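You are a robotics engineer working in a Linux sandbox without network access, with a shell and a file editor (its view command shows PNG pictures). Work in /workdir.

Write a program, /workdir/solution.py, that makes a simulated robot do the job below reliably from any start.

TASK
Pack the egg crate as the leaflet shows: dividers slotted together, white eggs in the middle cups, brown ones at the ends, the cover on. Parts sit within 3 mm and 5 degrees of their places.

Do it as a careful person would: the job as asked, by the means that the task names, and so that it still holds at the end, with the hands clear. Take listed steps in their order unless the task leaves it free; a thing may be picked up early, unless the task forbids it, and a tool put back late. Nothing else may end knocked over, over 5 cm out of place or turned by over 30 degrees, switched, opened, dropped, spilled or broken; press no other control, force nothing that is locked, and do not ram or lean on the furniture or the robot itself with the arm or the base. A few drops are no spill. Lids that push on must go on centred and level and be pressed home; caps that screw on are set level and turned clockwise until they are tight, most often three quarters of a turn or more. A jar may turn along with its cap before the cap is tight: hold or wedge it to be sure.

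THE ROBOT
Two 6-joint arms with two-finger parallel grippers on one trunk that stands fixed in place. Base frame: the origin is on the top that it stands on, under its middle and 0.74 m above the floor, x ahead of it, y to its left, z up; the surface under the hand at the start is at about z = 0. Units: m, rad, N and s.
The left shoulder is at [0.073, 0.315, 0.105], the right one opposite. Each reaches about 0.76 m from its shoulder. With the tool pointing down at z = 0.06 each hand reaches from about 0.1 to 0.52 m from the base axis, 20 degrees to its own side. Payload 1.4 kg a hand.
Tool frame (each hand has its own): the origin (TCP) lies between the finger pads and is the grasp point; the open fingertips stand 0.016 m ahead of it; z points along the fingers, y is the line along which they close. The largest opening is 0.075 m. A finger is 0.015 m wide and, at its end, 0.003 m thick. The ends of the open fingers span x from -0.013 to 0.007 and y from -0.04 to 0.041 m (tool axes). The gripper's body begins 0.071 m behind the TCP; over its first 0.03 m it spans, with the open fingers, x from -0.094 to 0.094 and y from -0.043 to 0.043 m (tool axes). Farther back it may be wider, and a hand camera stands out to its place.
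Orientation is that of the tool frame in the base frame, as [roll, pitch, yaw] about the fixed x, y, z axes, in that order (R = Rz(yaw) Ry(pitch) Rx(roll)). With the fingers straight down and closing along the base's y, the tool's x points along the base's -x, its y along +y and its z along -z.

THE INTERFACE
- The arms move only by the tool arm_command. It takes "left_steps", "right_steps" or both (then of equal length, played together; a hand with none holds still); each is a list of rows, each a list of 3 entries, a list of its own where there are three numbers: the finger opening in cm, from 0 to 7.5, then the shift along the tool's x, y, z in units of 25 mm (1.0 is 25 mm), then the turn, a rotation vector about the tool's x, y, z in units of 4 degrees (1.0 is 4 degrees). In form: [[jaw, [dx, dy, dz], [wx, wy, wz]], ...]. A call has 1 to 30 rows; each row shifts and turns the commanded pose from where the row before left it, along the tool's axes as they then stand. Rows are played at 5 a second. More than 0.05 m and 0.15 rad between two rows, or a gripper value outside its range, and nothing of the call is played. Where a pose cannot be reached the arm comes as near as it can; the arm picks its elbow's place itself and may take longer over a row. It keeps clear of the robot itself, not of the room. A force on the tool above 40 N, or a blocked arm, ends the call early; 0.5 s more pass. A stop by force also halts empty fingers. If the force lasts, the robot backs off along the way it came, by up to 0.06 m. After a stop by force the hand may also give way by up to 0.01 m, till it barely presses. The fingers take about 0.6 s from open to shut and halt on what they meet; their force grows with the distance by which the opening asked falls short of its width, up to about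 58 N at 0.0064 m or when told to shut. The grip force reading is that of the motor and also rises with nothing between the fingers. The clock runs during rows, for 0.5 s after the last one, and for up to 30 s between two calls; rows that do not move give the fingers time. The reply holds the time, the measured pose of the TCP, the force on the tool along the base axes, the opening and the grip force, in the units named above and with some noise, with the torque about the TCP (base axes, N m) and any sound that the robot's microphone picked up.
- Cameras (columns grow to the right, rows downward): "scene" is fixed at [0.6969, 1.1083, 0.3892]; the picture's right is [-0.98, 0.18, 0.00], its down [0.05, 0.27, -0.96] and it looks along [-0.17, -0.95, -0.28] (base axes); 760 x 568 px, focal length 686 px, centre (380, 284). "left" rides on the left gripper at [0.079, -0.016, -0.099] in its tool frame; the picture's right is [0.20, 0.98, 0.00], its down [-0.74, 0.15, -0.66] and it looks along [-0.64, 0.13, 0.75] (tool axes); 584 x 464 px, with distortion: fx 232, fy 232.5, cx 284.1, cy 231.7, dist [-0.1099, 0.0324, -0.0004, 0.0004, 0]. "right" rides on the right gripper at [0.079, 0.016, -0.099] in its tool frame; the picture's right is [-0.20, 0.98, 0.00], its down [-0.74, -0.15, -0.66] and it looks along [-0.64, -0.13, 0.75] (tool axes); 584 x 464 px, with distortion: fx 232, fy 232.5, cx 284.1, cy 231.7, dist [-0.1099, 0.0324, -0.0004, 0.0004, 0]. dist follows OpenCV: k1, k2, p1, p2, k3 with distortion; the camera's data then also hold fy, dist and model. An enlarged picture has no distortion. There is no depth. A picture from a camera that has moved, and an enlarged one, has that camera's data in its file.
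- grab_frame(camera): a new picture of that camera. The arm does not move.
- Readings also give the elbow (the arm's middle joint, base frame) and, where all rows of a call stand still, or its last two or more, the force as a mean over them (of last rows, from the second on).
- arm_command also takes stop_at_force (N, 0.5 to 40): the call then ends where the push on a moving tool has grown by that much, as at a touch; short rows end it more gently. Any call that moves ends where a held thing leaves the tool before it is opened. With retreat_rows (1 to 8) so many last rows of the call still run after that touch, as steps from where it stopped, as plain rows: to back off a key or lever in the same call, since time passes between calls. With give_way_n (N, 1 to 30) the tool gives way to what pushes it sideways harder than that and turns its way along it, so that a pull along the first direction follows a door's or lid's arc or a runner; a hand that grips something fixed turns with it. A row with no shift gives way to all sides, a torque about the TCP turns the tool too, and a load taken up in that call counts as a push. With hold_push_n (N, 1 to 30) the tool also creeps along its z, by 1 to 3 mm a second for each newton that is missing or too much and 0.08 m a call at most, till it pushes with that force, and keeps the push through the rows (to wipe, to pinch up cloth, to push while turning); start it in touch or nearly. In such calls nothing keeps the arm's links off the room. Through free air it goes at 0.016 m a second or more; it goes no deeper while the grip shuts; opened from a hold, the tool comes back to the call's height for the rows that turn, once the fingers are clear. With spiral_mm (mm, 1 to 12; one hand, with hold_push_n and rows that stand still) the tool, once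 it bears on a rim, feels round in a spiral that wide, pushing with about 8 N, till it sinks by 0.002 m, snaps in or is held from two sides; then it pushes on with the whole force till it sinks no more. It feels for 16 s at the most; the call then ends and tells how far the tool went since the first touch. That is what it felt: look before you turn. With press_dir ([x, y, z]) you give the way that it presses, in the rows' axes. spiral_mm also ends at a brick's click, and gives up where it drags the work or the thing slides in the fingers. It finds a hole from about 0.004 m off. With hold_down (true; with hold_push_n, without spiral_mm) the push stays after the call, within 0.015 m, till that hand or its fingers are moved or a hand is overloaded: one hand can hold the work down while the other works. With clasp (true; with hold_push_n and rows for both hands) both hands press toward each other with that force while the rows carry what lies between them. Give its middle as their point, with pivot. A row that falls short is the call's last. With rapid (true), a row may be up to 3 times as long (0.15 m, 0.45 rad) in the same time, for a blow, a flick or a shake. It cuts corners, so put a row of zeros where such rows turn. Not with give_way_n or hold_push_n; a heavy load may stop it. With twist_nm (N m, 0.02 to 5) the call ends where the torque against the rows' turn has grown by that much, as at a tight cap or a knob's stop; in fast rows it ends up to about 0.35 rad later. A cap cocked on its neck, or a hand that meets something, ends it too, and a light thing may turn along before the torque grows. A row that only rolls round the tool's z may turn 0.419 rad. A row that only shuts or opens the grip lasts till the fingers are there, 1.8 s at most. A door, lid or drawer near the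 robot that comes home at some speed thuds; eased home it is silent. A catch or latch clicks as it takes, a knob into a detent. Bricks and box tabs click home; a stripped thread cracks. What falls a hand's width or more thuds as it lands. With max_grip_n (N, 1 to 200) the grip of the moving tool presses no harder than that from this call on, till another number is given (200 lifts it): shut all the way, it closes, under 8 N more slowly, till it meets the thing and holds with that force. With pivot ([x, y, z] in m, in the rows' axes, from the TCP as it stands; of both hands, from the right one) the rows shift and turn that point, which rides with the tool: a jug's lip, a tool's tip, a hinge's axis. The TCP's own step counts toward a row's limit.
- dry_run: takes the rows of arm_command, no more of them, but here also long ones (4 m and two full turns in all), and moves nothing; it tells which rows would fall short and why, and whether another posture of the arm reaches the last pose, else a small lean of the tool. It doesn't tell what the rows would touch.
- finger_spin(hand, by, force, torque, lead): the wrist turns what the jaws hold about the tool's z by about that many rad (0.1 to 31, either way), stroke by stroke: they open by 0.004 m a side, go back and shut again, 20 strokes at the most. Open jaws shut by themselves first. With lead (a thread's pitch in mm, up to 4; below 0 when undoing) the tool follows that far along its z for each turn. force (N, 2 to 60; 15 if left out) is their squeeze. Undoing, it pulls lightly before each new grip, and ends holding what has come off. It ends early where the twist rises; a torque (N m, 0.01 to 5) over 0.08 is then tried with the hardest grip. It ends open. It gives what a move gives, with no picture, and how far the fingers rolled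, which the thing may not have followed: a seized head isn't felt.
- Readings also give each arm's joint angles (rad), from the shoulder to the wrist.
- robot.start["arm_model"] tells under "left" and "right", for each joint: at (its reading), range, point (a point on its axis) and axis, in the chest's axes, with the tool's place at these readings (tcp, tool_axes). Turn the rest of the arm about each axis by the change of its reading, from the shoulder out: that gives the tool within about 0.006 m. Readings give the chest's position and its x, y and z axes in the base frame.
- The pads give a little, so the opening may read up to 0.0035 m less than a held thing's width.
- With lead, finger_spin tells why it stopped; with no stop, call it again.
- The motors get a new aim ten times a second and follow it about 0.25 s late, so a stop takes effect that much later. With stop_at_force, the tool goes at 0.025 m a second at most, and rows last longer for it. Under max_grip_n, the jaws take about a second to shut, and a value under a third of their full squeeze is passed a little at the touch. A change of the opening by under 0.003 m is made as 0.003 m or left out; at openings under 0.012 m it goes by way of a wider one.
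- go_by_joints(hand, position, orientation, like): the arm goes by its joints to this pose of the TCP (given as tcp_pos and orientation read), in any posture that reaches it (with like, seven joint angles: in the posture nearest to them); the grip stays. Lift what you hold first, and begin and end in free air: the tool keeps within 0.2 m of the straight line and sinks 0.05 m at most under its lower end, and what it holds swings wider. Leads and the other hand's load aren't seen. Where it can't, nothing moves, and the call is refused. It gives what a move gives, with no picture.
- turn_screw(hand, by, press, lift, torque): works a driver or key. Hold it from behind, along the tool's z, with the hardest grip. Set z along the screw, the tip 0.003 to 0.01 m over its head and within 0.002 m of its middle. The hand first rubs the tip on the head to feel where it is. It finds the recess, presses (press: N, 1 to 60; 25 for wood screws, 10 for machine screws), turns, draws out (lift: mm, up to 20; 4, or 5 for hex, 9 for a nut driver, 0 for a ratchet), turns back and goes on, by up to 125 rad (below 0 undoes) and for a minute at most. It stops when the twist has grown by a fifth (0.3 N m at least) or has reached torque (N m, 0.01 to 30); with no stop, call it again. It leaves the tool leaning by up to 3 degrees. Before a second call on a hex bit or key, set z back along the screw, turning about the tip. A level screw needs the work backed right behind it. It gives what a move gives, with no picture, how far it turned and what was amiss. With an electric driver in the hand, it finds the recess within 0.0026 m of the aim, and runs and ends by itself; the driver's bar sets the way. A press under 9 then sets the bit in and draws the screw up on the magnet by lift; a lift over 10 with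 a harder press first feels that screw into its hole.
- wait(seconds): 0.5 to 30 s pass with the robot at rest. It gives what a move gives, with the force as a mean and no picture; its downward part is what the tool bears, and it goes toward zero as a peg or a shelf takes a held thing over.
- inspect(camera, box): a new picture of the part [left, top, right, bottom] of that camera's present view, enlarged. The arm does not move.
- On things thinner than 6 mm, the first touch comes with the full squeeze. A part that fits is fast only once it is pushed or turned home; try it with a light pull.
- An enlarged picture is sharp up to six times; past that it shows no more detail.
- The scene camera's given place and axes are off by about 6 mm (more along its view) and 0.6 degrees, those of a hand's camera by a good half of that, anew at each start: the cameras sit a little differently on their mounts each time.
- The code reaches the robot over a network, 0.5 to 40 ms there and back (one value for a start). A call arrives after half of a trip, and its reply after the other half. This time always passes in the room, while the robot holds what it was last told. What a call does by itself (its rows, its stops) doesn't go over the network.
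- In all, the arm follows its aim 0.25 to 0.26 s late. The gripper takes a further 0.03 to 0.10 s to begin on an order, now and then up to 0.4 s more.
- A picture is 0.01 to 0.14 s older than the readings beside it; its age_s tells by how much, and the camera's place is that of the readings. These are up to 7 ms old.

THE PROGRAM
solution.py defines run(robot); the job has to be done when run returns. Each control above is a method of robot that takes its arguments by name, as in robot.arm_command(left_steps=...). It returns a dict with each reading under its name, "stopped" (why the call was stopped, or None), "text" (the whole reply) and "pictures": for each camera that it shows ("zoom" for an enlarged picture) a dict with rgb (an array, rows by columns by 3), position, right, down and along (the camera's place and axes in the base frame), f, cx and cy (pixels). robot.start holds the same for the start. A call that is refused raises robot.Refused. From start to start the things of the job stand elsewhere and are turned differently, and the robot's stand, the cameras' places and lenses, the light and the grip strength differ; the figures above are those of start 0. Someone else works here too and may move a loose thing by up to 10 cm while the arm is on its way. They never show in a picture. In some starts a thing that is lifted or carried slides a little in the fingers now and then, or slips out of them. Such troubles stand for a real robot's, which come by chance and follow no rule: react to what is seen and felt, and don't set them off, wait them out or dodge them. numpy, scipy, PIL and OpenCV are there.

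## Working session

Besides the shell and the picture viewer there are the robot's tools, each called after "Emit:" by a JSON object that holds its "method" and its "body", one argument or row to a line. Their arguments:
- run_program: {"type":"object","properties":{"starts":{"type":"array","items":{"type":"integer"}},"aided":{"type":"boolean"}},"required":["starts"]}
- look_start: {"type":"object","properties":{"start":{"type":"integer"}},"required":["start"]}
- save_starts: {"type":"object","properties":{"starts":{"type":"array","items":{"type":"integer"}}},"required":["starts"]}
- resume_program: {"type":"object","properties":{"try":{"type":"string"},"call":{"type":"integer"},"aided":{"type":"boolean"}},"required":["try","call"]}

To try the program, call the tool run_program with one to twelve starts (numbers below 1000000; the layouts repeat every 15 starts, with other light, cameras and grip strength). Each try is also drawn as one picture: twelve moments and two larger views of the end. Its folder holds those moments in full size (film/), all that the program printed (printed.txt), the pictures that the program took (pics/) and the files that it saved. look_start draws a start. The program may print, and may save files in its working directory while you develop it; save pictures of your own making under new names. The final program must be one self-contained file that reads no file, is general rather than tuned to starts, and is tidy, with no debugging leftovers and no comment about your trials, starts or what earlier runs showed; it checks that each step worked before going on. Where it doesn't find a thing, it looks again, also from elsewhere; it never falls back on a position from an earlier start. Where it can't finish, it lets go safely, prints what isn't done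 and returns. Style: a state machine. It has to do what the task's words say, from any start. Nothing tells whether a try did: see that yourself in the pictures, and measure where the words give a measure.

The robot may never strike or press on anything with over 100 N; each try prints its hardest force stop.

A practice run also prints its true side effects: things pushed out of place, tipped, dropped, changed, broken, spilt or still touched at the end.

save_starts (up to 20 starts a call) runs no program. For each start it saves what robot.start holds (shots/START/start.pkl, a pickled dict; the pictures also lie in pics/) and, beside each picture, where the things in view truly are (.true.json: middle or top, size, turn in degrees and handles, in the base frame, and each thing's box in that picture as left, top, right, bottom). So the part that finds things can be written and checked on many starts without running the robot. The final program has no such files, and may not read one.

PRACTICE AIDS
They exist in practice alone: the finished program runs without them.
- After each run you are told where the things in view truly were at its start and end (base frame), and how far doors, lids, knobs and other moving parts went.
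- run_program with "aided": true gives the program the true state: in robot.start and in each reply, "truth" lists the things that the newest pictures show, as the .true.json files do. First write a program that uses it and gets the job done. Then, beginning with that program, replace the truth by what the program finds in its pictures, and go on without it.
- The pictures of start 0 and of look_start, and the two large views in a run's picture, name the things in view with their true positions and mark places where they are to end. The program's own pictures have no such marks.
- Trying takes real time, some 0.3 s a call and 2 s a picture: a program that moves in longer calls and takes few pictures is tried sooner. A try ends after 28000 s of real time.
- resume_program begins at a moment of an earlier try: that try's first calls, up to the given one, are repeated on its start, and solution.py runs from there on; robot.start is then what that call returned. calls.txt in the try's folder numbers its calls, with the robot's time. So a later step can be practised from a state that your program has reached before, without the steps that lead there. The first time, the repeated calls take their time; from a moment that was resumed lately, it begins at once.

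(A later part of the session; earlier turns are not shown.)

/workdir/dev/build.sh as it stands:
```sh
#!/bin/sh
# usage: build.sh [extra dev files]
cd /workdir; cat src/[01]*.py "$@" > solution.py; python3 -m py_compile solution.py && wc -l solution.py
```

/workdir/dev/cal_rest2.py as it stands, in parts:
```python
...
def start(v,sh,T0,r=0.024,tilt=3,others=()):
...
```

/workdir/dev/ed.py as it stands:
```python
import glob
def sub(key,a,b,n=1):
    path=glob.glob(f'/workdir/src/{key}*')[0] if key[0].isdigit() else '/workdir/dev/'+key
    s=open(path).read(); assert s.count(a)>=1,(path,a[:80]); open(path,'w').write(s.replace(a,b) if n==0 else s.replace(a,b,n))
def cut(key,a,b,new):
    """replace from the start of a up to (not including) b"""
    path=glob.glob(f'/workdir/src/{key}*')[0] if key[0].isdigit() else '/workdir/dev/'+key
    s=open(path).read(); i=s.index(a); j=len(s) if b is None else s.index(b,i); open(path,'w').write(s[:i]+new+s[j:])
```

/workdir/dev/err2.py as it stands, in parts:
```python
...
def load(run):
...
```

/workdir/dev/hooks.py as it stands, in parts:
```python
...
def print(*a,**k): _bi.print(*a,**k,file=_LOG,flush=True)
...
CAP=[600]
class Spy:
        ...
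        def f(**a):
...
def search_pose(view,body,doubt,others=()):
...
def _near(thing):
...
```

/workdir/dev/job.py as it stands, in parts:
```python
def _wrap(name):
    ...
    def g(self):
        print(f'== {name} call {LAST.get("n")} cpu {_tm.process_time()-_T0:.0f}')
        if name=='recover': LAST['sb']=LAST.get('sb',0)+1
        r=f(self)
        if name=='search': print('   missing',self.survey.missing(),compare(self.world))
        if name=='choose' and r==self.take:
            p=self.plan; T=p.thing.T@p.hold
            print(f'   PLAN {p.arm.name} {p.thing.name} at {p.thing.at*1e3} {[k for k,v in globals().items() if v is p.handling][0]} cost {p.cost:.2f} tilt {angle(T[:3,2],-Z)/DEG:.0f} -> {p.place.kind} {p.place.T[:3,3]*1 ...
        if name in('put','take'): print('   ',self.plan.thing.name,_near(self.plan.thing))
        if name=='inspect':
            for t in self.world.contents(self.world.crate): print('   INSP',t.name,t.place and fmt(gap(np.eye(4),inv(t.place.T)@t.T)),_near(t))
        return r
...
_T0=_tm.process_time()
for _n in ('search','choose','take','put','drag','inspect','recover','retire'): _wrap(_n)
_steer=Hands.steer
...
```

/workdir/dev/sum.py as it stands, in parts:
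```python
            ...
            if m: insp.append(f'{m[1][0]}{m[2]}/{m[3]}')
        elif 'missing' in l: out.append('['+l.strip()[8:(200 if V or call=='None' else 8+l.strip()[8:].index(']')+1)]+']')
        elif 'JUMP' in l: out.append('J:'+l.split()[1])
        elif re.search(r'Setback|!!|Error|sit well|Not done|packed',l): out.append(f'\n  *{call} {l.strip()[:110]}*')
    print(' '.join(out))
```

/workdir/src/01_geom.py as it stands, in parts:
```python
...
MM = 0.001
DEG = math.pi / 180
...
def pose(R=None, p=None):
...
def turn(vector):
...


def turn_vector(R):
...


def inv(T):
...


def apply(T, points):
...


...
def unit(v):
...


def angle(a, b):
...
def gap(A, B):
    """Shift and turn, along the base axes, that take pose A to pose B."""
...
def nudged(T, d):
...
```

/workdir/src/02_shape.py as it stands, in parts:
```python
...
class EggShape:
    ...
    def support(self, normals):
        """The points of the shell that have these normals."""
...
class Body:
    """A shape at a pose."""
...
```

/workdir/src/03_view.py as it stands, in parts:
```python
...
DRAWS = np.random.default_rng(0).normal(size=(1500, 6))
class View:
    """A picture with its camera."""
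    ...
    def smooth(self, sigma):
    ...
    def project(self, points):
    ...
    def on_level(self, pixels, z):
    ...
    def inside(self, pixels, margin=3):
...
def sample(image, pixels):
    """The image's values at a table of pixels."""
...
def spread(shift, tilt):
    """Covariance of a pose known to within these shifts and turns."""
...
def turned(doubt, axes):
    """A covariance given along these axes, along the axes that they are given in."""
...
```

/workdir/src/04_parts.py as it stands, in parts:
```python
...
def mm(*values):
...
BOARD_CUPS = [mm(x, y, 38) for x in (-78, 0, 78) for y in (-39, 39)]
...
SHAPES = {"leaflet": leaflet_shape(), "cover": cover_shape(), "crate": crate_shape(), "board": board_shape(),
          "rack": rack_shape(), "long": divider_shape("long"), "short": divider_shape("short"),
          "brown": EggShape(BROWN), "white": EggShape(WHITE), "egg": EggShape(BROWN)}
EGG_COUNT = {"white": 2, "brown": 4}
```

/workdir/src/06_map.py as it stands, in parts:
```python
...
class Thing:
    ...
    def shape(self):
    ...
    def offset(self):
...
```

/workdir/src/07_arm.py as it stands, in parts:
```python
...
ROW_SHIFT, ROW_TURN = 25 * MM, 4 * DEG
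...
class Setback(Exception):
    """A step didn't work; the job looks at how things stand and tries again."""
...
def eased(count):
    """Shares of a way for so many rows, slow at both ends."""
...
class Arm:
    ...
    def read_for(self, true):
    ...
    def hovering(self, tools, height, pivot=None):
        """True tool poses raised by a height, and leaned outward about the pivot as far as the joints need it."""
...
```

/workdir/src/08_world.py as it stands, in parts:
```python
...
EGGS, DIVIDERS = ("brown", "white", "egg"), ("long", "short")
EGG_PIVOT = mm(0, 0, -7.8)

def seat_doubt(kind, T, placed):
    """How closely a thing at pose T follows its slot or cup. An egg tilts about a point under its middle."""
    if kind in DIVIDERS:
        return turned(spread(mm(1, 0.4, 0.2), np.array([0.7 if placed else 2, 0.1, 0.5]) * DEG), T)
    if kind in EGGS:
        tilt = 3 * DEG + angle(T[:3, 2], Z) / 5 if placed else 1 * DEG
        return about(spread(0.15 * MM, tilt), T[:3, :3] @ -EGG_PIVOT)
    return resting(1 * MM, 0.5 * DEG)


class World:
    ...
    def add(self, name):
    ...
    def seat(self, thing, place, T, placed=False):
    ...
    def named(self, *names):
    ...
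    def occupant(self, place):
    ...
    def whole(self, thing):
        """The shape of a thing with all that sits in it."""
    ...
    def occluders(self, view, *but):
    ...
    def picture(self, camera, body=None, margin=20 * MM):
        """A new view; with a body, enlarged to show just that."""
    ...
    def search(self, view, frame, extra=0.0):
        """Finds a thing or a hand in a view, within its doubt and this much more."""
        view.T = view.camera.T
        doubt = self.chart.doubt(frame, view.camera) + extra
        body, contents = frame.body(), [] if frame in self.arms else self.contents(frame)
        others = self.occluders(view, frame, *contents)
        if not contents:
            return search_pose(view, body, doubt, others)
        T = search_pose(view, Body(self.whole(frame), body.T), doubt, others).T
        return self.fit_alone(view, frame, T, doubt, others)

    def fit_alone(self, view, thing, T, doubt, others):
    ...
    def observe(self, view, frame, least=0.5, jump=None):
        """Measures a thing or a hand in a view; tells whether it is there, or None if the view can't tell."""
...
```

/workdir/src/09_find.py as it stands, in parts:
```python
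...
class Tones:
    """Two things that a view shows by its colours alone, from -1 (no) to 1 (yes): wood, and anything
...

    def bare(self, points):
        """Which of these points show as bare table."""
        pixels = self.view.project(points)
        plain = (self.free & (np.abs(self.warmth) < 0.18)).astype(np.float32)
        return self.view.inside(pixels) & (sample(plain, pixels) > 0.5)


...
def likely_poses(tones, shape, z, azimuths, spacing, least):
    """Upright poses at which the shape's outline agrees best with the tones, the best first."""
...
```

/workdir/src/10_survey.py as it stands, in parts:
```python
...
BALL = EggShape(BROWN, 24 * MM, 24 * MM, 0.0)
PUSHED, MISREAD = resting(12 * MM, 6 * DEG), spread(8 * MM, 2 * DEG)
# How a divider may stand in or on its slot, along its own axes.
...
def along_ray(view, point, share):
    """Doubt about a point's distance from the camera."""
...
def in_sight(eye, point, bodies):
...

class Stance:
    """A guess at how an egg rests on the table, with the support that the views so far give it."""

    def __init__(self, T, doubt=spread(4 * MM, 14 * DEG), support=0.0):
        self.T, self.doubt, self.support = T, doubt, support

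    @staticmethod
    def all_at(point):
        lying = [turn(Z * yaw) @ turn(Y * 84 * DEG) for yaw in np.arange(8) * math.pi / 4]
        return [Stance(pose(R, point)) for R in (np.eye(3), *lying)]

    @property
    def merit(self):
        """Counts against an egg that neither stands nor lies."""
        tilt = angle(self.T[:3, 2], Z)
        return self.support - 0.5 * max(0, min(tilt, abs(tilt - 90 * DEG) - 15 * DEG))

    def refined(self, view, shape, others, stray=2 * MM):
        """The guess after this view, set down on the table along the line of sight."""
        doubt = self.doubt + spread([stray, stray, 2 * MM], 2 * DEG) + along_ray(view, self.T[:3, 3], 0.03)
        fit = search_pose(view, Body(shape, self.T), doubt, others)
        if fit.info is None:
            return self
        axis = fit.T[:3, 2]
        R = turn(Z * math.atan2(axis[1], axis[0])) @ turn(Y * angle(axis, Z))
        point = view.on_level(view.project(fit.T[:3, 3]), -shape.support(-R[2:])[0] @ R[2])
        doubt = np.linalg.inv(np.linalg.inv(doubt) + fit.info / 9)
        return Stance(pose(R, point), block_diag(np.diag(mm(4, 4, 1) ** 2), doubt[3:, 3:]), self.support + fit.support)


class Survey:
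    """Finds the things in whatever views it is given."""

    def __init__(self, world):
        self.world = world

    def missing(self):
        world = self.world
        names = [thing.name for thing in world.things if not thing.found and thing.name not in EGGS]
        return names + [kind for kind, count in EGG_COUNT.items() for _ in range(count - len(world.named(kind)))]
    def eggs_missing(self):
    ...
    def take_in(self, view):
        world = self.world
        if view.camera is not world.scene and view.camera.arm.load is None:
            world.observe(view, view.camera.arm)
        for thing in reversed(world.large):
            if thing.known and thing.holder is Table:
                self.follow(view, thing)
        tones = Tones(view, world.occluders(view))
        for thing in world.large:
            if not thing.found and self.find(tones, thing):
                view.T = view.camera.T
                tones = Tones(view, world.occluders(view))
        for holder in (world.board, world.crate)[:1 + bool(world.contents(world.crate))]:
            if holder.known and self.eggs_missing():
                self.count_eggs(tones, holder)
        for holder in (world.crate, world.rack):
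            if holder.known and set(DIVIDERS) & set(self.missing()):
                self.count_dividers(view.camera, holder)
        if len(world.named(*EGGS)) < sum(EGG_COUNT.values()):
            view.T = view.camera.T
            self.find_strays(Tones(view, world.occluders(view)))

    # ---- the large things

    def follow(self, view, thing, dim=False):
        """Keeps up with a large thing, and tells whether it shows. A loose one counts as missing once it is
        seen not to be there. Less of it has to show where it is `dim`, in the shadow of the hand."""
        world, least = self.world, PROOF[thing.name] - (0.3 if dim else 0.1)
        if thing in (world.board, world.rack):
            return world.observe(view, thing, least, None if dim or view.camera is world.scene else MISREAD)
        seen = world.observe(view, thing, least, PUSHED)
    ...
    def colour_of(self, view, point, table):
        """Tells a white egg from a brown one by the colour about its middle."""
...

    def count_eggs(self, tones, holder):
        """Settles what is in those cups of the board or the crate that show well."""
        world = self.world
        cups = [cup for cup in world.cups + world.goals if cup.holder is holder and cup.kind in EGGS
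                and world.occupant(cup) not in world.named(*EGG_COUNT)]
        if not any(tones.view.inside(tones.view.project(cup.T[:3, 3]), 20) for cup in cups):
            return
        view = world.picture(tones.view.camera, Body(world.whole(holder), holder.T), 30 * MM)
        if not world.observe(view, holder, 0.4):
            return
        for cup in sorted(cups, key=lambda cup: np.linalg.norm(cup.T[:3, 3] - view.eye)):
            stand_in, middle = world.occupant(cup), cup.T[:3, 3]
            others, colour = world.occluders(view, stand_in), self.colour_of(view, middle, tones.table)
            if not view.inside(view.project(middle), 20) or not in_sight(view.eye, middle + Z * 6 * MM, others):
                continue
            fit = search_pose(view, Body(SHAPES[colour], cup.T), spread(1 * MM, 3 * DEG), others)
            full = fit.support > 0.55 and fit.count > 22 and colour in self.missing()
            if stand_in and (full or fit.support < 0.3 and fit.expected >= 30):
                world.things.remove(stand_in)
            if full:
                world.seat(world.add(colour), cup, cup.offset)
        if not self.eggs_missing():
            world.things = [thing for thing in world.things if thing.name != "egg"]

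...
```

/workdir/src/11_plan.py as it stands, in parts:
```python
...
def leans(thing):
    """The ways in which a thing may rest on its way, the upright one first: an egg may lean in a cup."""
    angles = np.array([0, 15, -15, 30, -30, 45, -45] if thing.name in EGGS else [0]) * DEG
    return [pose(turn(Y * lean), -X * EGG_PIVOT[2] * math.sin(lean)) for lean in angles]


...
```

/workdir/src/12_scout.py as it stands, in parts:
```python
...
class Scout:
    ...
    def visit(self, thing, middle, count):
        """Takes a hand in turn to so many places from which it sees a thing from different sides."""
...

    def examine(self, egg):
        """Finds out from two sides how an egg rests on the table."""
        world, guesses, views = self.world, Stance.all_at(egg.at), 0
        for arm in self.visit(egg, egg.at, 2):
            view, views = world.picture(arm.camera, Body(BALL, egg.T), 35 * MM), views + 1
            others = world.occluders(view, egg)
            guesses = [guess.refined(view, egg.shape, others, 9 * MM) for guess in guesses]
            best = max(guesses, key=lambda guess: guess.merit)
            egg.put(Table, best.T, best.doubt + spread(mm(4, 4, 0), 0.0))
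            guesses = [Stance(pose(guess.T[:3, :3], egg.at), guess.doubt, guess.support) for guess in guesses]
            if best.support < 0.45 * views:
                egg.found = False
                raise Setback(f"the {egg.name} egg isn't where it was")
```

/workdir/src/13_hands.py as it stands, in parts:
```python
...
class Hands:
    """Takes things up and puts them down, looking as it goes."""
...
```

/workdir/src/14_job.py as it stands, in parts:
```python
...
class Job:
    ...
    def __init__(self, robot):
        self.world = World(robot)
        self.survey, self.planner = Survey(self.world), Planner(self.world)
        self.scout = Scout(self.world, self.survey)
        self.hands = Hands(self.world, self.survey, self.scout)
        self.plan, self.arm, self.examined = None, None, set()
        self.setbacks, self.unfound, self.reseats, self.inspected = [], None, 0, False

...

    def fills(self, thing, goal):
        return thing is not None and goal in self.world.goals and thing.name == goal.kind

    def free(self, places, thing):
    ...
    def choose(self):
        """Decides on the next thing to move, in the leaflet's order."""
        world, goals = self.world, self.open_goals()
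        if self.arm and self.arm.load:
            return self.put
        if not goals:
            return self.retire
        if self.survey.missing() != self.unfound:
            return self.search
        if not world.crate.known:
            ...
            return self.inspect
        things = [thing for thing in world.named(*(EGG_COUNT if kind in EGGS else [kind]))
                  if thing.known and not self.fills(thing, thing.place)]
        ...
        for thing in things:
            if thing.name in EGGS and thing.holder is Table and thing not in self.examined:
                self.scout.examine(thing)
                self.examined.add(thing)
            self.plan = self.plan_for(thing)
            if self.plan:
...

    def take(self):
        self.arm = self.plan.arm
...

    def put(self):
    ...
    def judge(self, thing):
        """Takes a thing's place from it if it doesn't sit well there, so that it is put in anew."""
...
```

```bash
cd /workdir; cat > /tmp/e.py <<'EOF'
exec(open('/workdir/dev/ed.py').read())
sub('09','''    def bare(self, points):''','''    def shell(self, kind, points):
        """How much these points show the colour of such an egg rather than that of wood or the table."""
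        pixels = self.view.project(points)
        _, red, green = np.moveaxis(sample(self.view.smooth(1.0), pixels) - self.table, -1, 0)
        tone = red - green / 4 - 0.29 if kind == "brown" else (0.24 - np.abs(red + green - 0.44)) / 2
        return np.clip(tone / 0.05, -1, 1) * self.view.inside(pixels) * sample(self.free.astype(np.float32), pixels)

    def bare(self, points):''')
cut('10','class Stance:','class Survey:','''class Stance:
    """A guess at how an egg rests, with the support that the views so far give it. On the table it stands
    or lies; `perched` on the board or the crate it may point any way."""

    def __init__(self, T, perched, doubt=spread(4 * MM, 14 * DEG), support=0.0):
        self.T, self.perched, self.doubt, self.support = T, perched, doubt, support

    @staticmethod
    def all_at(point, perched):
        tilts = ((0, 1), (35, 6), (70, 8), (105, 8), (140, 6), (175, 1)) if perched else ((0, 1), (84, 8))
        return [Stance(pose(turn(Z * 2 * math.pi * k / count) @ turn(Y * tilt * DEG), point), perched)
                for tilt, count in tilts for k in range(count)]

    @property
    def merit(self):
        tilt = angle(self.T[:3, 2], Z)
        return self.support - (0.03 * tilt if self.perched else 0.5 * max(0, min(tilt, abs(tilt - 90 * DEG) - 15 * DEG)))

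    def refined(self, view, shape, others, stray=2 * MM):
        """The guess after this view; on the table, set down along the line of sight."""
        doubt = self.doubt + spread([stray, stray, 2 * MM], 2 * DEG) + along_ray(view, self.T[:3, 3], 0.03)
        fit = search_pose(view, Body(shape, self.T), doubt, others)
        if fit.info is None:
            return self
        axis, point = fit.T[:3, 2], fit.T[:3, 3]
        R = turn(Z * math.atan2(axis[1], axis[0])) @ turn(Y * angle(axis, Z))
        if not self.perched:
            point = view.on_level(view.project(point), -shape.support(-R[2:])[0] @ R[2])
        shift, doubt = mm(4, 4, 4 if self.perched else 1), np.linalg.inv(np.linalg.inv(doubt) + fit.info / 9)
        return Stance(pose(R, point), self.perched, block_diag(np.diag(shift ** 2), doubt[3:, 3:]), self.support + fit.support)


''')
sub('10','''        self.world = world

    def missing''','''        self.world, self.strays = world, set()

    def missing''')
sub('10','''    """Finds the things in whatever views it is given."""''','''    """Finds the things in whatever views it is given. `strays` are eggs that have been seen from one side only."""''')
cut('10','''        for holder in (world.board, world.crate)[:1''','''        for holder in (world.crate, world.rack):''','''        if world.board.known and world.named("egg"):
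            self.count_eggs(tones)
''')
cut('10','''        if len(world.named(*EGGS)) < sum''','''    # ---- the large things''','''        view.T = view.camera.T
        if self.eggs_missing() and not world.named("egg"):
            self.find_perched(view)
        if len(world.named(*EGGS)) < sum(EGG_COUNT.values()):
            self.find_strays(Tones(view, world.occluders(view)))
        if not self.eggs_missing():
            world.things = [thing for thing in world.things if thing.name != "egg"]

''')
cut('10','''    def count_eggs(''',None,'''    def count_eggs(self, tones):
        """Settles what is in those cups of the board that show well."""
        world, board = self.world, self.world.board
        cups = [stand_in.place for stand_in in world.named("egg")]
        if not any(tones.view.inside(tones.view.project(cup.T[:3, 3]), 20) for cup in cups):
            return
        view = world.picture(tones.view.camera, Body(world.whole(board), board.T), 30 * MM)
        if not world.observe(view, board, 0.4):
            return
        for cup in sorted(cups, key=lambda cup: np.linalg.norm(cup.T[:3, 3] - view.eye)):
            stand_in, middle = world.occupant(cup), cup.T[:3, 3]
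            others, colour = world.occluders(view, stand_in), self.colour_of(view, middle, tones.table)
            if not view.inside(view.project(middle), 20) or not in_sight(view.eye, middle + Z * 6 * MM, others):
                continue
            fit = search_pose(view, Body(SHAPES[colour], cup.T), spread(1 * MM, 3 * DEG), others)
            full = fit.support > 0.55 and fit.count > 22 and colour in self.missing()
            if full or fit.support < 0.3 and fit.expected >= 30:
                world.things.remove(stand_in)
            if full:
                world.seat(world.add(colour), cup, cup.offset)

    def find_strays(self, tones):
        taken = []
        for _, T in likely_poses(tones, BALL, 24 * MM, (math.pi,), 6 * MM, 0.45)[:4]:
            point = T[:3, 3]
            kind = self.colour_of(tones.view, point, tones.table)
            if kind in self.missing() and all(np.linalg.norm(point - other) > 40 * MM for other in taken):
                taken.append(point)
                self.confirm_egg(tones.view.camera, kind, point, Table)

    def find_perched(self, view):
        """Looks for lost eggs anywhere on the board and the crate."""
        world = self.world
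        for holder, kind in itertools.product((world.board, world.crate), EGG_COUNT):
            if holder.known and kind in self.missing():
                tones = Tones(view, world.occluders(view, world.board, world.crate))
                points = apply(holder.T, PERCHES)
                discs = points[:, None] + np.cross(unit(points - view.eye)[:, None], unit(DRAWS[:50, :3])) * 19 * MM
                scores = tones.shell(kind, discs).mean(1)
                if scores.max() > 0.3:
                    self.confirm_egg(view.camera, kind, points[scores.argmax()], holder)

    def confirm_egg(self, camera, kind, point, holder):
        """Looks for an egg about a point in an enlarged view, and enters it if it is there."""
        world = self.world
        view = world.picture(camera, Body(BALL, pose(p=point)))
        others = world.occluders(view)
        guesses = [guess.refined(view, SHAPES[kind], others) for guess in Stance.all_at(point, holder is not Table)]
        best = max(guesses, key=lambda guess: guess.merit)
        if best.support > 0.6:
            egg = world.add(kind)
            egg.put(holder, inv(holder.T) @ best.T, turned(best.doubt + spread(mm(5, 5, 0), 3 * DEG), inv(holder.T)))
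            self.strays.add(egg)
''')
sub('10','''PUSHED, MISREAD''','''PERCHES = mm(*itertools.product(range(-114, 115, 6), range(-72, 73, 6), [37]))
PUSHED, MISREAD''')
cut('12','''    def examine(''',None,'''    def examine(self, egg):
        """Finds out from two sides how an egg rests, and in which cup if in any."""
        world, holder, views = self.world, egg.holder, 0
        guesses = Stance.all_at(egg.at, holder is not Table)
        for arm in self.visit(egg, egg.at, 2):
            if holder is not Table:
                self.survey.follow(world.picture(arm.camera), holder, dim=True)
            view, views = world.picture(arm.camera, Body(BALL, egg.T), 35 * MM), views + 1
            others, stray = world.occluders(view, egg), 9 * MM if holder is Table else 4 * MM
            for guess in guesses:
                guess.T = pose(guess.T[:3, :3], egg.at)
            guesses = [guess.refined(view, egg.shape, others, stray) for guess in guesses]
            best = max(guesses, key=lambda guess: guess.merit)
            egg.put(holder, inv(holder.T) @ best.T, turned(best.doubt + spread(mm(4, 4, 0), 2 * DEG), inv(holder.T)))
            if best.support < 0.45 * views:
                egg.found = False
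                raise Setback(f"the {egg.name} egg isn't where it was")
        self.survey.strays.discard(egg)
        for cup in world.cups + world.goals:
            if cup.holder is holder and cup.kind in EGGS and np.linalg.norm((cup.T[:3, 3] - egg.at)[:2]) < 14 * MM:
                axes = egg.offset[:3, :3]
                egg.put(holder, cup.offset @ leaning(axes), spread(1.5 * MM, 4 * DEG), cup)
''')
sub('08','''def seat_doubt(''','''def leaning(axes):
    """The pose on its cup of an egg with these axes."""
    return pose(axes, -EGG_PIVOT[2] * axes[:, 2] * (1, 1, 0))


def seat_doubt(''')
sub('11','''pose(turn(Y * lean), -X * EGG_PIVOT[2] * math.sin(lean))''','''leaning(turn(Y * lean))''')
sub('14','''        self.plan, self.arm, self.examined = None, None, set()
''','''        self.plan, self.arm = None, None
''')
sub('14','''        things = [thing for thing in world.named(*(EGG_COUNT''','''        if kind in EGGS and (strays := [egg for egg in world.named(*EGGS) if egg in self.survey.strays]):
            self.stray = strays[0]
            return self.examine
        things = [thing for thing in world.named(*(EGG_COUNT''')
sub('14','''            if thing.name in EGGS and thing.holder is Table and thing not in self.examined:
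                self.scout.examine(thing)
                self.examined.add(thing)
''','')
sub('14','''        if kind in EGGS and (strays := [egg for egg in world.named(*EGGS) if egg in self.survey.strays]):
            self.stray = strays[0]
            return self.examine
''','''        if kind in EGGS and self.strays():
            return self.examine
''')
sub('14','''    def fills(self''','''    def strays(self):
        return [egg for egg in self.world.named(*EGGS) if egg in self.survey.strays]

    def fills(self''')
sub('14','''    def take(self):''','''    def examine(self):
        egg = self.strays()[0]
        self.scout.examine(egg)
        self.judge(egg)
        return self.choose

    def take(self):''')
sub('job.py',"'drag','inspect'","'drag','examine','inspect'")
sub('job.py',"        if name=='inspect':","""        if name=='examine':
            for t in self.world.named(*EGG_COUNT):
                if t in st and t not in self.survey.strays: print('   EXAM',t.name,getattr(t.holder,'name',''),t.place and t.place.kind,_near(t))
        if name=='inspect':""")
sub('job.py',"        r=f(self)","        st=set(self.survey.strays); r=f(self)")
sub('sum.py',"        elif 'missing' in l","""        elif 'EXAM' in l:
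            m=re.search(r'EXAM (\\w+) (\\w*) (\\w+).*tilt (\\S+) \\(est (\\S+)\\)',l)
            if m: out.append(f'EXAM({m[1][0]},{m[2]},{m[3]},{m[4]}/{m[5]})')
        elif 'DROP' in l: out.append(l.strip())
        elif 'missing' in l""")
sub('sum.py',"{l.strip()[:110]}","{l.strip().replace('Setback: ','')[:70]}")
EOF
python3 /tmp/e.py
cat > dev/drop.py <<'EOF'

# injected drops
_lift=Hands.lift; _rng=np.random.default_rng(int(_tm.time()*1000)%100000); DROPS=dict(kinds=('white','brown'),p=0.45,most=6,n=0); CAP[0]=1200
def _dropping(self,arm,height):
    if arm.load is None or arm.load.name not in DROPS['kinds'] or _rng.random()>DROPS['p'] or DROPS['n']>=DROPS['most'] or _sys._getframe(1).f_code.co_name!='take': return _lift(self,arm,height)
    DROPS['n']+=1; h=_rng.uniform(42,59)*MM; goal=arm.hovering(arm.T,height+10*MM)[0]; d=gap(arm.read,arm.read_for(goal)); start=arm.aim
    side=np.r_[_rng.normal(size=2)*3*MM,0,0,0,0]
    aims=[nudged(start,(d+side)*s) for s in eased(8)]; aims+=aims[-1:]*2; rows=[]
    for aim in aims:
        s=inv(arm.aim)@aim; up=aim[2,3]-start[2,3]
        rows.append([(arm.width+12*MM)*100 if up>h else 0,(s[:3,3]/ROW_SHIFT).tolist(),(turn_vector(s[:3,:3])/ROW_TURN).tolist()]); arm.aim=aim
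    arm.jaw=arm.width+12*MM
    r=arm.robot.arm_command(**{arm.name+'_steps':rows}); arm.take(r); arm.aim=arm.read if r['stopped'] else arm.aim
    print('   DROP'); raise Setback(f'injected {DROPS["n"]}')
Hands.lift=_dropping
EOF
sh dev/build.sh dev/hooks.py dev/drop.py dev/job.py; python3 - <<'EOF'
exec(open('/workdir/dev/fake.py').read())
# offline check of the perch finder on the saved drop pictures
for s in (0,2,4,7):
    D=pickle.load(open(f'/workdir/runs/036_start{s}/drops.pkl','rb'))
    for d in D['drops'][3:]:
        v=View(d['hand']); v.T=d['T']; B=d['holder']; mid=d['place'][:3,3]
        others=[Body(BALL,B@pose(p=c)) for c in BOARD_CUPS if np.linalg.norm(apply(B,c)-mid)>.02]
        t=Tones(v,others); P=apply(B,PERCHES)
        discs=P[:,None]+np.cross(unit(P-v.eye)[:,None],unit(DRAWS[:50,:3]))*19*MM
        o=[]
        for kind in (d['name'],{'white':'brown','brown':'white'}[d['name']]):
            sc=t.shell(kind,discs).mean(1); o.append(f'{kind[0]} {sc.max():.2f} {((P[sc.argmax()]-mid)[:2]*1e3).round()}')
        print(s,*o,end=' || ')
    print()
EOF
```

```text
2518 solution.py
0 b 0.83 [ 6. -6.] w 0.37 [ 19. -95.] || 0 w 1.00 [ 6. -6.] b 0.12 [-44.  45.] || 0 b 0.23 [ 2. -2.] w 0.46 [117. -41.] || 0 b 0.00 [-57. -61.] w 0.08 [-112.   11.] || 0 w 1.00 [  6. -15.] b 0.20 [125. 104.] || 0 b 0.52 [ 2. -2.] w 0.18 [-53.  45.] || 
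2 b 0.07 [ 2. -2.] w 0.13 [-57. -45.] || 2 w 1.00 [ 6. -6.] b 0.00 [-121.    1.] || 2 b 0.90 [-2. -6.] w 0.61 [ 88. -69.] || 2 b 0.00 [-134.    5.] w 0.11 [-117.   22.] || 2 w 1.00 [  2. -11.] b 0.05 [57. 45.] || 2 b 0.98 [ 2. -2.] w 0.24 [-58.  40.] || 
4 b 0.00 [ -54. -176.] w 0.29 [-40.  -2.] || 4 w 0.43 [  2. -11.] b 0.00 [-176.  -95.] || 4 b 0.00 [-57. -61.] w 0.29 [19. 66.] || 4 b 0.00 [   2. -121.] w 0.53 [ 87. -70.] || 4 w 1.00 [-23.  -2.] b 0.02 [49. 44.] || 4 b 0.00 [-61.  53.] w 0.11 [66. 53.] || 
7 w 1.00 [ 2. -2.] b 0.02 [61. 49.] || 7 b 0.99 [ 2. -2.] w 0.01 [ 65. 163.] || 7 b 0.31 [-2. -6.] w 0.38 [108. -49.] || 7 b 0.00 [-53. -66.] w 0.10 [-112.   10.] || 7 b 0.22 [-32. -28.] w 0.15 [-108.  -96.] || 7 w 0.03 [-57. -45.] b 0.64 [-83.  23.] || 
```

```bash
cd /workdir; cat > /tmp/a.py <<'EOF'
exec(open('/workdir/dev/fake.py').read())
np.set_printoptions(precision=2,suppress=True,linewidth=170)
for s in (0,2,4,7):
    D=pickle.load(open(f'/workdir/runs/036_start{s}/drops.pkl','rb'))
    for d in D['drops'][3:]:
        if d['name']!='brown': continue
        v=View(d['hand']); v.T=d['T']; B=d['holder']; mid=d['place'][:3,3]
        eggs=[Body(BALL,B@pose(p=c)) for c in BOARD_CUPS]
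        t=Tones(v,eggs); P=apply(B,PERCHES*(0.95,0.9,0.15)); px=v.project(P)
        ok=v.inside(px)&(sample(t.free.astype(np.float32),px[None])[0]>.9)
        c=sample(v.smooth(1.0),px[None])[0]-t.table; c=c[ok&(c[:,1]+c[:,2]>.68)]
        e=sample(v.smooth(1.0),v.project(mid+np.cross(unit(mid-v.eye),unit(DRAWS[:200,:3]))*14*MM)[None])[0]-t.table
        o=lambda c:np.percentile(c[:,1]-c[:,2]/4,[15,50,85])
        print(s,'wood',np.median(c,0),o(c),'egg',np.median(e,0),o(e),'table',t.table)
EOF
python3 /tmp/a.py
```

```text
0 wood [0.08 0.4  0.68] [0.21 0.23 0.24] egg [0.39 0.47 0.56] [0.33 0.34 0.34] table [ 4.48 -0.01 -0.03]
0 wood [0.48 0.36 0.64] [0.18 0.2  0.22] egg [0.75 0.45 0.58] [0.3  0.31 0.32] table [ 4.03  0.02 -0.01]
0 wood [0.76 0.34 0.66] [0.16 0.17 0.18] egg [0.99 0.43 0.59] [0.27 0.28 0.29] table [ 3.79  0.05 -0.01]
0 wood [0.42 0.38 0.64] [0.2  0.21 0.23] egg [0.63 0.47 0.6 ] [0.31 0.32 0.33] table [4.11 0.01 0.  ]
2 wood [0.14 0.36 0.66] [0.17 0.19 0.2 ] egg [0.44 0.44 0.58] [0.29 0.3  0.3 ] table [ 4.35 -0.07 -0.11]
2 wood [0.14 0.4  0.67] [0.21 0.23 0.24] egg [0.42 0.48 0.57] [0.33 0.34 0.35] table [ 4.4  -0.11 -0.11]
2 wood [0.49 0.33 0.67] [0.15 0.16 0.17] egg [0.73 0.42 0.58] [0.27 0.28 0.28] table [ 4.1  -0.04 -0.1 ]
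2 wood [0.14 0.41 0.67] [0.23 0.24 0.25] egg [0.36 0.5  0.6 ] [0.35 0.35 0.36] table [ 4.38 -0.12 -0.08]
4 wood [0.04 0.31 0.62] [0.12 0.15 0.17] egg [0.46 0.39 0.51] [0.26 0.26 0.27] table [4.49 0.01 0.05]
4 wood [0.2  0.26 0.59] [0.09 0.11 0.13] egg [0.63 0.33 0.41] [0.22 0.22 0.23] table [4.29 0.05 0.07]
4 wood [0.1  0.27 0.6 ] [0.1  0.13 0.14] egg [0.57 0.32 0.36] [0.23 0.23 0.23] table [4.38 0.04 0.06]
4 wood [0.15 0.31 0.58] [0.15 0.17 0.18] egg [0.55 0.37 0.38] [0.27 0.27 0.28] table [4.48 0.   0.06]
7 wood [0.18 0.41 0.64] [0.24 0.25 0.26] egg [0.17 0.55 0.74] [0.35 0.36 0.37] table [ 4.48 -0.16 -0.11]
7 wood [0.18 0.36 0.61] [0.18 0.2  0.21] egg [0.36 0.46 0.6 ] [0.31 0.31 0.32] table [ 4.49 -0.1  -0.08]
7 wood [0.15 0.25 0.55] [0.11 0.11 0.12] egg [0.26 0.37 0.57] [0.22 0.22 0.23] table [ 4.62  0.   -0.04]
7 wood [0.13 0.36 0.61] [0.19 0.2  0.27] egg [0.   0.35 0.59] [0.15 0.19 0.21] table [ 4.54 -0.1  -0.08]
```

```bash
cd /workdir; cat > /tmp/e.py <<'EOF'
exec(open('/workdir/dev/ed.py').read())
cut('09','''    def shell(''','''    def bare(''','''    def shell(self, kind, points):
        """How much these points over a wooden thing show the colour of such an egg rather than that of the wood."""
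        pixels = self.view.project(points)
        colours, warmth = sample(self.view.smooth(1.0), pixels), sample(self.warmth, pixels)
        shown = self.view.inside(pixels) * sample(self.free.astype(np.float32), pixels)
        wood = colours[(shown > 0.5) & (warmth > 0.68)]
        if len(wood) < 500:
            return 0 * shown
        light, red, green = np.moveaxis(colours - np.median(wood, axis=0), -1, 0)
        tone = (red - green / 4 - 0.055) / 0.04 if kind == "brown" else np.minimum(-red - green - 0.3, light + 0.1) / 0.1
        return np.clip(np.minimum(tone, (warmth - 0.15) / 0.08), -1, 1) * shown

''')
EOF
python3 /tmp/e.py; sh dev/build.sh dev/hooks.py dev/drop.py dev/job.py; cat > /tmp/a.py <<'EOF'
exec(open('/workdir/dev/fake.py').read())
for s in (0,2,4,7):
    D=pickle.load(open(f'/workdir/runs/036_start{s}/drops.pkl','rb'))
    for d in D['drops'][3:]:
        v=View(d['hand']); v.T=d['T']; B=d['holder']; mid=d['place'][:3,3]
        others=[Body(BALL,B@pose(p=c)) for c in BOARD_CUPS if np.linalg.norm(apply(B,c)-mid)>.02]
        t=Tones(v,others); P=apply(B,PERCHES)
        discs=P[:,None]+np.cross(unit(P-v.eye)[:,None],unit(DRAWS[:50,:3]))*19*MM
        o=[]
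        for kind in (d['name'],{'white':'brown','brown':'white'}[d['name']]):
            sc=t.shell(kind,discs).mean(1); o.append(f'{kind[0]} {sc.max():.2f} {((P[sc.argmax()]-mid)[:2]*1e3).round()}')
        print(*o,end=' || ')
    print()
EOF
python3 /tmp/a.py
```

```text
2523 solution.py
b 0.89 [ 6. -6.] w 0.09 [-57. -44.] || w 1.00 [ 6. -6.] b 0.33 [-44.  45.] || b 0.81 [ 2. -2.] w 0.11 [-57. -44.] || b 0.87 [ 2. -2.] w 0.08 [-112.   11.] || w 1.00 [  6. -15.] b 0.25 [125. 104.] || b 0.91 [ 2. -2.] w 0.18 [-53.  45.] || 
b 0.85 [ 2. -2.] w 0.09 [-57. -45.] || w 1.00 [ 6. -6.] b 0.01 [-121.    1.] || b 0.90 [-2. -6.] w 0.15 [125.  -5.] || b 0.96 [ 2. -2.] w 0.05 [-117.   22.] || w 1.00 [  2. -19.] b 0.05 [57. 45.] || b 0.93 [ 2. -2.] w 0.26 [-58.  40.] || 
b 0.93 [6. 2.] w 0.12 [-57. -44.] || w 0.93 [  2. -11.] b 0.02 [-53.  62.] || b 0.95 [ 2. -2.] w 0.04 [45. 57.] || b 0.74 [  2. -11.] w 0.15 [-57. -44.] || w 1.00 [-32.  -2.] b 0.21 [53. 40.] || b 0.91 [ 2. -2.] w 0.13 [125. 104.] || 
w 1.00 [ 2. -2.] b 0.01 [61. 49.] || b 0.93 [ 2. -2.] w 0.03 [125. 104.] || b 0.93 [-2. -6.] w 0.10 [125.  -6.] || b 0.96 [ 2. -2.] w 0.00 [44. 57.] || b 0.74 [-32. -28.] w 0.07 [ -57. -189.] || w 0.01 [-112. -125.] b 0.75 [-83.  23.] || 
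```

```bash
cd /workdir; sed -i 's/if scores.max() > 0.3:/if scores.max() > 0.4:/' src/10_survey.py; sh dev/build.sh dev/hooks.py dev/drop.py dev/job.py
```

```text
2523 solution.py
```

Emit:
{"method": "run_program", "body": {
  "starts": [41,44,37],
  "aided": true
}}

```text
start 41: the program ran to its end; ended at 518 s after 325 calls; force stops 0; side effects: none; picture: runs/037_start41/film.png
truly, at the start (base frame, m): egg crate middle [0.334, 0.289, 0.014], turned -134.0 degrees; long divider middle [0.513, 0.506, 0.019], turned -135.0 degrees; short divider middle [0.449, 0.569, 0.019], turned -135.0 degrees; short divider middle [0.481, 0.537, 0.019], turned -135.0 degrees; brown hen egg middle [0.141, 0.086, 0.038], turned -135.0 degrees; white hen egg middle [0.196, 0.141, 0.038], turned -135.0 degrees; brown hen egg middle [0.086, 0.03, 0.038], turned -135.0 degrees; brown hen egg middle [0.141, 0.196, 0.038], turned -135.0 degrees; white hen egg middle [0.03, 0.086, 0.038], turned -135.0 degrees; brown hen egg middle [0.086, 0.141, 0.038], turned -135.0 degrees; crate cover middle [0.635, 0.395, 0.047], turned -13.0 degrees; leaflet middle [0.372, -0.007, 0.133], turned -141.0 degrees
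truly, at the end (base frame, m): egg crate middle [0.334, 0.289, 0.014], turned -134.0 degrees; long divider middle [0.334, 0.288, 0.024], turned -134.0 degrees; short divider middle [0.355, 0.31, 0.024], turned 136.0 degrees; short divider middle [0.313, 0.267, 0.024], turned 136.0 degrees; brown hen egg middle [0.314, 0.225, 0.041], turned -59.0 degrees; white hen egg middle [0.355, 0.268, 0.041], turned 136.0 degrees; brown hen egg middle [0.085, 0.033, 0.038], turned -131.0 degrees; brown hen egg middle [0.142, 0.195, 0.038], turned -139.0 degrees; white hen egg middle [0.312, 0.31, 0.041], turned -14.0 degrees; brown hen egg middle [0.271, 0.266, 0.041], turned -14.0 degrees; crate cover middle [0.635, 0.395, 0.047], turned -13.0 degrees; leaflet middle [0.373, -0.007, 0.133], turned -141.0 degrees
setbacks 11 reseats 0 open ['brown', 'brown', 'cover'] calls 325 cpu 109

start 44: the program ran to its end; ended at 207 s after 137 calls; force stops 0; side effects: none; picture: runs/037_start44/film.png
truly, at the start (base frame, m): egg crate middle [0.357, 0.267, 0.014], turned -80.0 degrees; long divider middle [0.583, 0.435, 0.019], turned -135.0 degrees; short divider middle [0.52, 0.499, 0.019], turned -135.0 degrees; short divider middle [0.552, 0.467, 0.019], turned -135.0 degrees; brown hen egg middle [0.211, 0.015, 0.038], turned -135.0 degrees; white hen egg middle [0.267, 0.07, 0.038], turned -135.0 degrees; brown hen egg middle [0.0, -0.13, 0.021], turned -145.0 degrees; brown hen egg middle [0.243, 0.188, 0.021], turned 21.0 degrees; white hen egg middle [0.101, 0.015, 0.038], turned -135.0 degrees; brown hen egg middle [0.156, 0.07, 0.038], turned -135.0 degrees; crate cover middle [0.752, 0.213, 0.047], turned 165.0 degrees; leaflet middle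 [0.48, -0.094, 0.133], turned -134.0 degrees
truly, at the end (base frame, m): egg crate middle [0.357, 0.267, 0.014], turned -80.0 degrees; long divider middle [0.357, 0.267, 0.024], turned 100.0 degrees; short divider middle [0.362, 0.237, 0.024], turned -170.0 degrees; short divider middle [0.351, 0.297, 0.024], turned -170.0 degrees; brown hen egg middle [0.211, 0.015, 0.038], turned -135.0 degrees; white hen egg middle [0.267, 0.07, 0.038], turned -135.0 degrees; brown hen egg middle [0.0, -0.13, 0.021], turned -145.0 degrees; brown hen egg middle [0.243, 0.188, 0.021], turned 21.0 degrees; white hen egg middle [0.101, 0.015, 0.038], turned -135.0 degrees; brown hen egg middle [0.156, 0.07, 0.038], turned -135.0 degrees; crate cover middle [0.752, 0.213, 0.047], turned 165.0 degrees; leaflet middle [0.48, -0.094, 0.133], turned -134.0 degrees
setbacks 5 reseats 0 open ['brown', 'brown', 'white', 'white', 'brown', 'brown', 'cover'] calls 137 cpu 35

start 37: the program ran to its end; ended at 443 s after 254 calls; force stops 0; side effects: ec egg4 is still touched; picture: runs/037_start37/film.png
truly, at the start (base frame, m): egg crate middle [0.435, 0.182, 0.014], turned 41.0 degrees; long divider middle [0.583, 0.364, 0.019], turned -135.0 degrees; short divider middle [0.52, 0.428, 0.019], turned -135.0 degrees; short divider middle [0.552, 0.396, 0.019], turned -135.0 degrees; brown hen egg middle [0.211, -0.056, 0.038], turned -135.0 degrees; white hen egg middle [0.267, -0.001, 0.038], turned -135.0 degrees; brown hen egg middle [0.156, -0.111, 0.038], turned -135.0 degrees; brown hen egg middle [0.211, 0.054, 0.038], turned -135.0 degrees; white hen egg middle [0.101, -0.056, 0.038], turned -135.0 degrees; brown hen egg middle [0.156, -0.001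, 0.038], turned -135.0 degrees; crate cover middle [0.774, 0.342, 0.047], turned 122.0 degrees; leaflet middle [0.525, -0.143, 0.133], turned -131.0 degrees
truly, at the end (base frame, m): egg crate middle [0.435, 0.182, 0.014], turned 41.0 degrees; long divider middle [0.435, 0.182, 0.024], turned -139.0 degrees; short divider middle [0.458, 0.201, 0.024], turned 131.0 degrees; short divider middle [0.412, 0.162, 0.024], turned 131.0 degrees; brown hen egg middle [0.211, -0.056, 0.038], turned -135.0 degrees; white hen egg middle [0.233, -0.022, 0.029], turned 52.0 degrees; brown hen egg middle [0.156, -0.111, 0.038], turned -135.0 degrees; brown hen egg middle [0.211, 0.054, 0.038], turned -135.0 degrees; white hen egg middle [0.062, -0.036, 0.027], turned -37.0 degrees; brown hen egg middle [0.156, -0.001, 0.038], turned -135.0 degrees; crate cover middle [0.774, 0.342, 0.047], turned 122.0 degrees
setbacks 11 reseats 0 open ['brown', 'brown', 'white', 'white', 'brown', 'brown', 'cover'] calls 254 cpu 115
```

```bash
cd /workdir; python3 dev/sum.py 37 | cut -c1-400 | head -60
```

```text
#### 037_start37
[[] leaf 5/0.7 cove 6/-0.1 crat 4/0.3 long 4/0.3 b4 b4 w4 w4 b5 b5] L:long/25 <13 pecks> L:short/15 <8 pecks> L:short/15 <9 pecks> L:white/10 DROP 
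  *121 injected 1.* SEARCH@132 [[]] EXAM(w,board,egg,54/54.6) L:white/10 DROP 
  *140 injected 2.* SEARCH@151 [[]] EXAM(w,board,egg,55/54.5) L:white/5 
  *159 the right arm stopped: stopped in row 12 (right hand): the arm was blo* L:white/13 DROP 
  *161 injected 3.* SEARCH@174 [[]] EXAM(w,board,egg,66/51.7) L:white/24 DROP 
  *182 injected 4.* SEARCH@194 [[]] EXAM(w,board,None,88/87.1) L:white/2 DROP 
  *202 injected 5.* SEARCH@215 [[]] EXAM(w,board,None,85/85.4) R:white/45(SHELL_TIGHTLY 58,-43,26->egg 101,-55) 
  *226 !! right hand out of reach, approached as far as the arm can row 3 (ro* 
  *226 the right arm stopped: it fell short.* R:white/54(SHELL_TIGHTLY 56,-44,28->egg 98,-56) 
  *232 !! right hand out of reach, approached as far as the arm can row 28 (r* 
  *232 the right arm stopped: it fell short.* R:white/46(SHELL_TIGHTLY 56,-44,28->egg 98,-56) 
  *235 !! right hand out of reach, approached as far as the arm can row 3 (ro* 
  *235 the right arm stopped: it fell short.* R:white/54(SHELL_TIGHTLY 56,-42,28->egg 97,-56) 
  *242 !! right hand out of reach, approached as far as the arm can row 3 (ro* 
  *242 the right arm stopped: it fell short.* R:white/48(SHELL_TIGHTLY 54,-42,28->egg 95,-56) J:white 
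  *249 !! right hand out of reach, approached as far as the arm can row 1 (ro* 
  *249 the right arm stopped: it fell short.* 
  *253 Not done: brown, brown, white, white, brown, brown, cover not in place*
#### 037_start41
[[] leaf 5/-0.3 cove 2/-0.6 crat 3/-0.2 long 3/-0.1 b3 b3 w3 w3 b4 b4] L:long/15 <7 pecks> L:short/15 <8 pecks> L:short/15 <9 pecks> L:white/20 L:white/10 DROP 
  *127 injected 1.* SEARCH@137 [[]] EXAM(w,board,egg,59/59.1) L:white/19 DROP 
  *146 injected 2.* SEARCH@158 [[]] EXAM(w,,None,74/74.9) L:white/5(SHELL 224,70,21->egg 193,140) L:white/16 L:brown/10 DROP 
  *213 injected 3.* SEARCH@223 [[]] EXAM(b,board,egg,85/83.0) L:brown/10 
  *235 the right arm stopped: stopped in row 15 (right hand): the arm was blo* L:brown/10 L:brown/10 L:brown/20 DROP 
  *282 injected 4.* SEARCH@294 [[]] EXAM(b,board,egg,17/20.4) L:brown/7(SHELL 135,201,39->egg 140,85) J:brown 
  *303 !! left hand out of reach, approached as far as the arm can row 4 (row* 
  *303 the left arm stopped: it fell short.* L:brown/9(SHELL 142,195,38->egg 140,85) 
  *309 !! left hand out of reach, approached as far as the arm can row 4 (row* 
  *309 the left arm stopped: it fell short.* L:brown/11(SHELL 142,195,38->egg 140,85) 
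  *314 !! left hand out of reach, approached as far as the arm can row 1 (row* 
  *314 the left arm stopped: it fell short.* 
  *320 !! left hand out of reach, approached as far as the arm can row 1 (row* 
  *320 the left arm stopped: it fell short.* 
  *321 !! left hand out of reach, approached as far as the arm can row 1 (row* 
  *321 the left arm stopped: it fell short.* 
  *322 !! left hand out of reach, approached as far as the arm can row 1 (row* 
  *322 the left arm stopped: it fell short.* 
  *323 !! left hand out of reach, approached as far as the arm can row 2 (row* 
  *323 the left arm stopped: it fell short.* 
  *324 Not done: brown, brown, cover not in place.*
#### 037_start44
[[] leaf 3/-0.2 cove 4/0.2 crat 4/0.5 long 4/0.0 w4 b3 b3 w3 b5(tilt 81/84 h110) b2(tilt 92/84 h49)] L:long/25 <8 pecks> L:short/20 <10 pecks> L:short/15 <9 pecks> EXAM(b,,None,84/88.5) 
  *128 the right arm stopped: it fell short.* 
  *130 the right arm stopped: it fell short.* 
  *131 the right arm stopped: it fell short.* 
  *132 the right arm stopped: it fell short.* 
  *134 the right arm stopped: it fell short.* 
  *136 Not done: brown, brown, white, white, brown, brown, cover not in place*
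```

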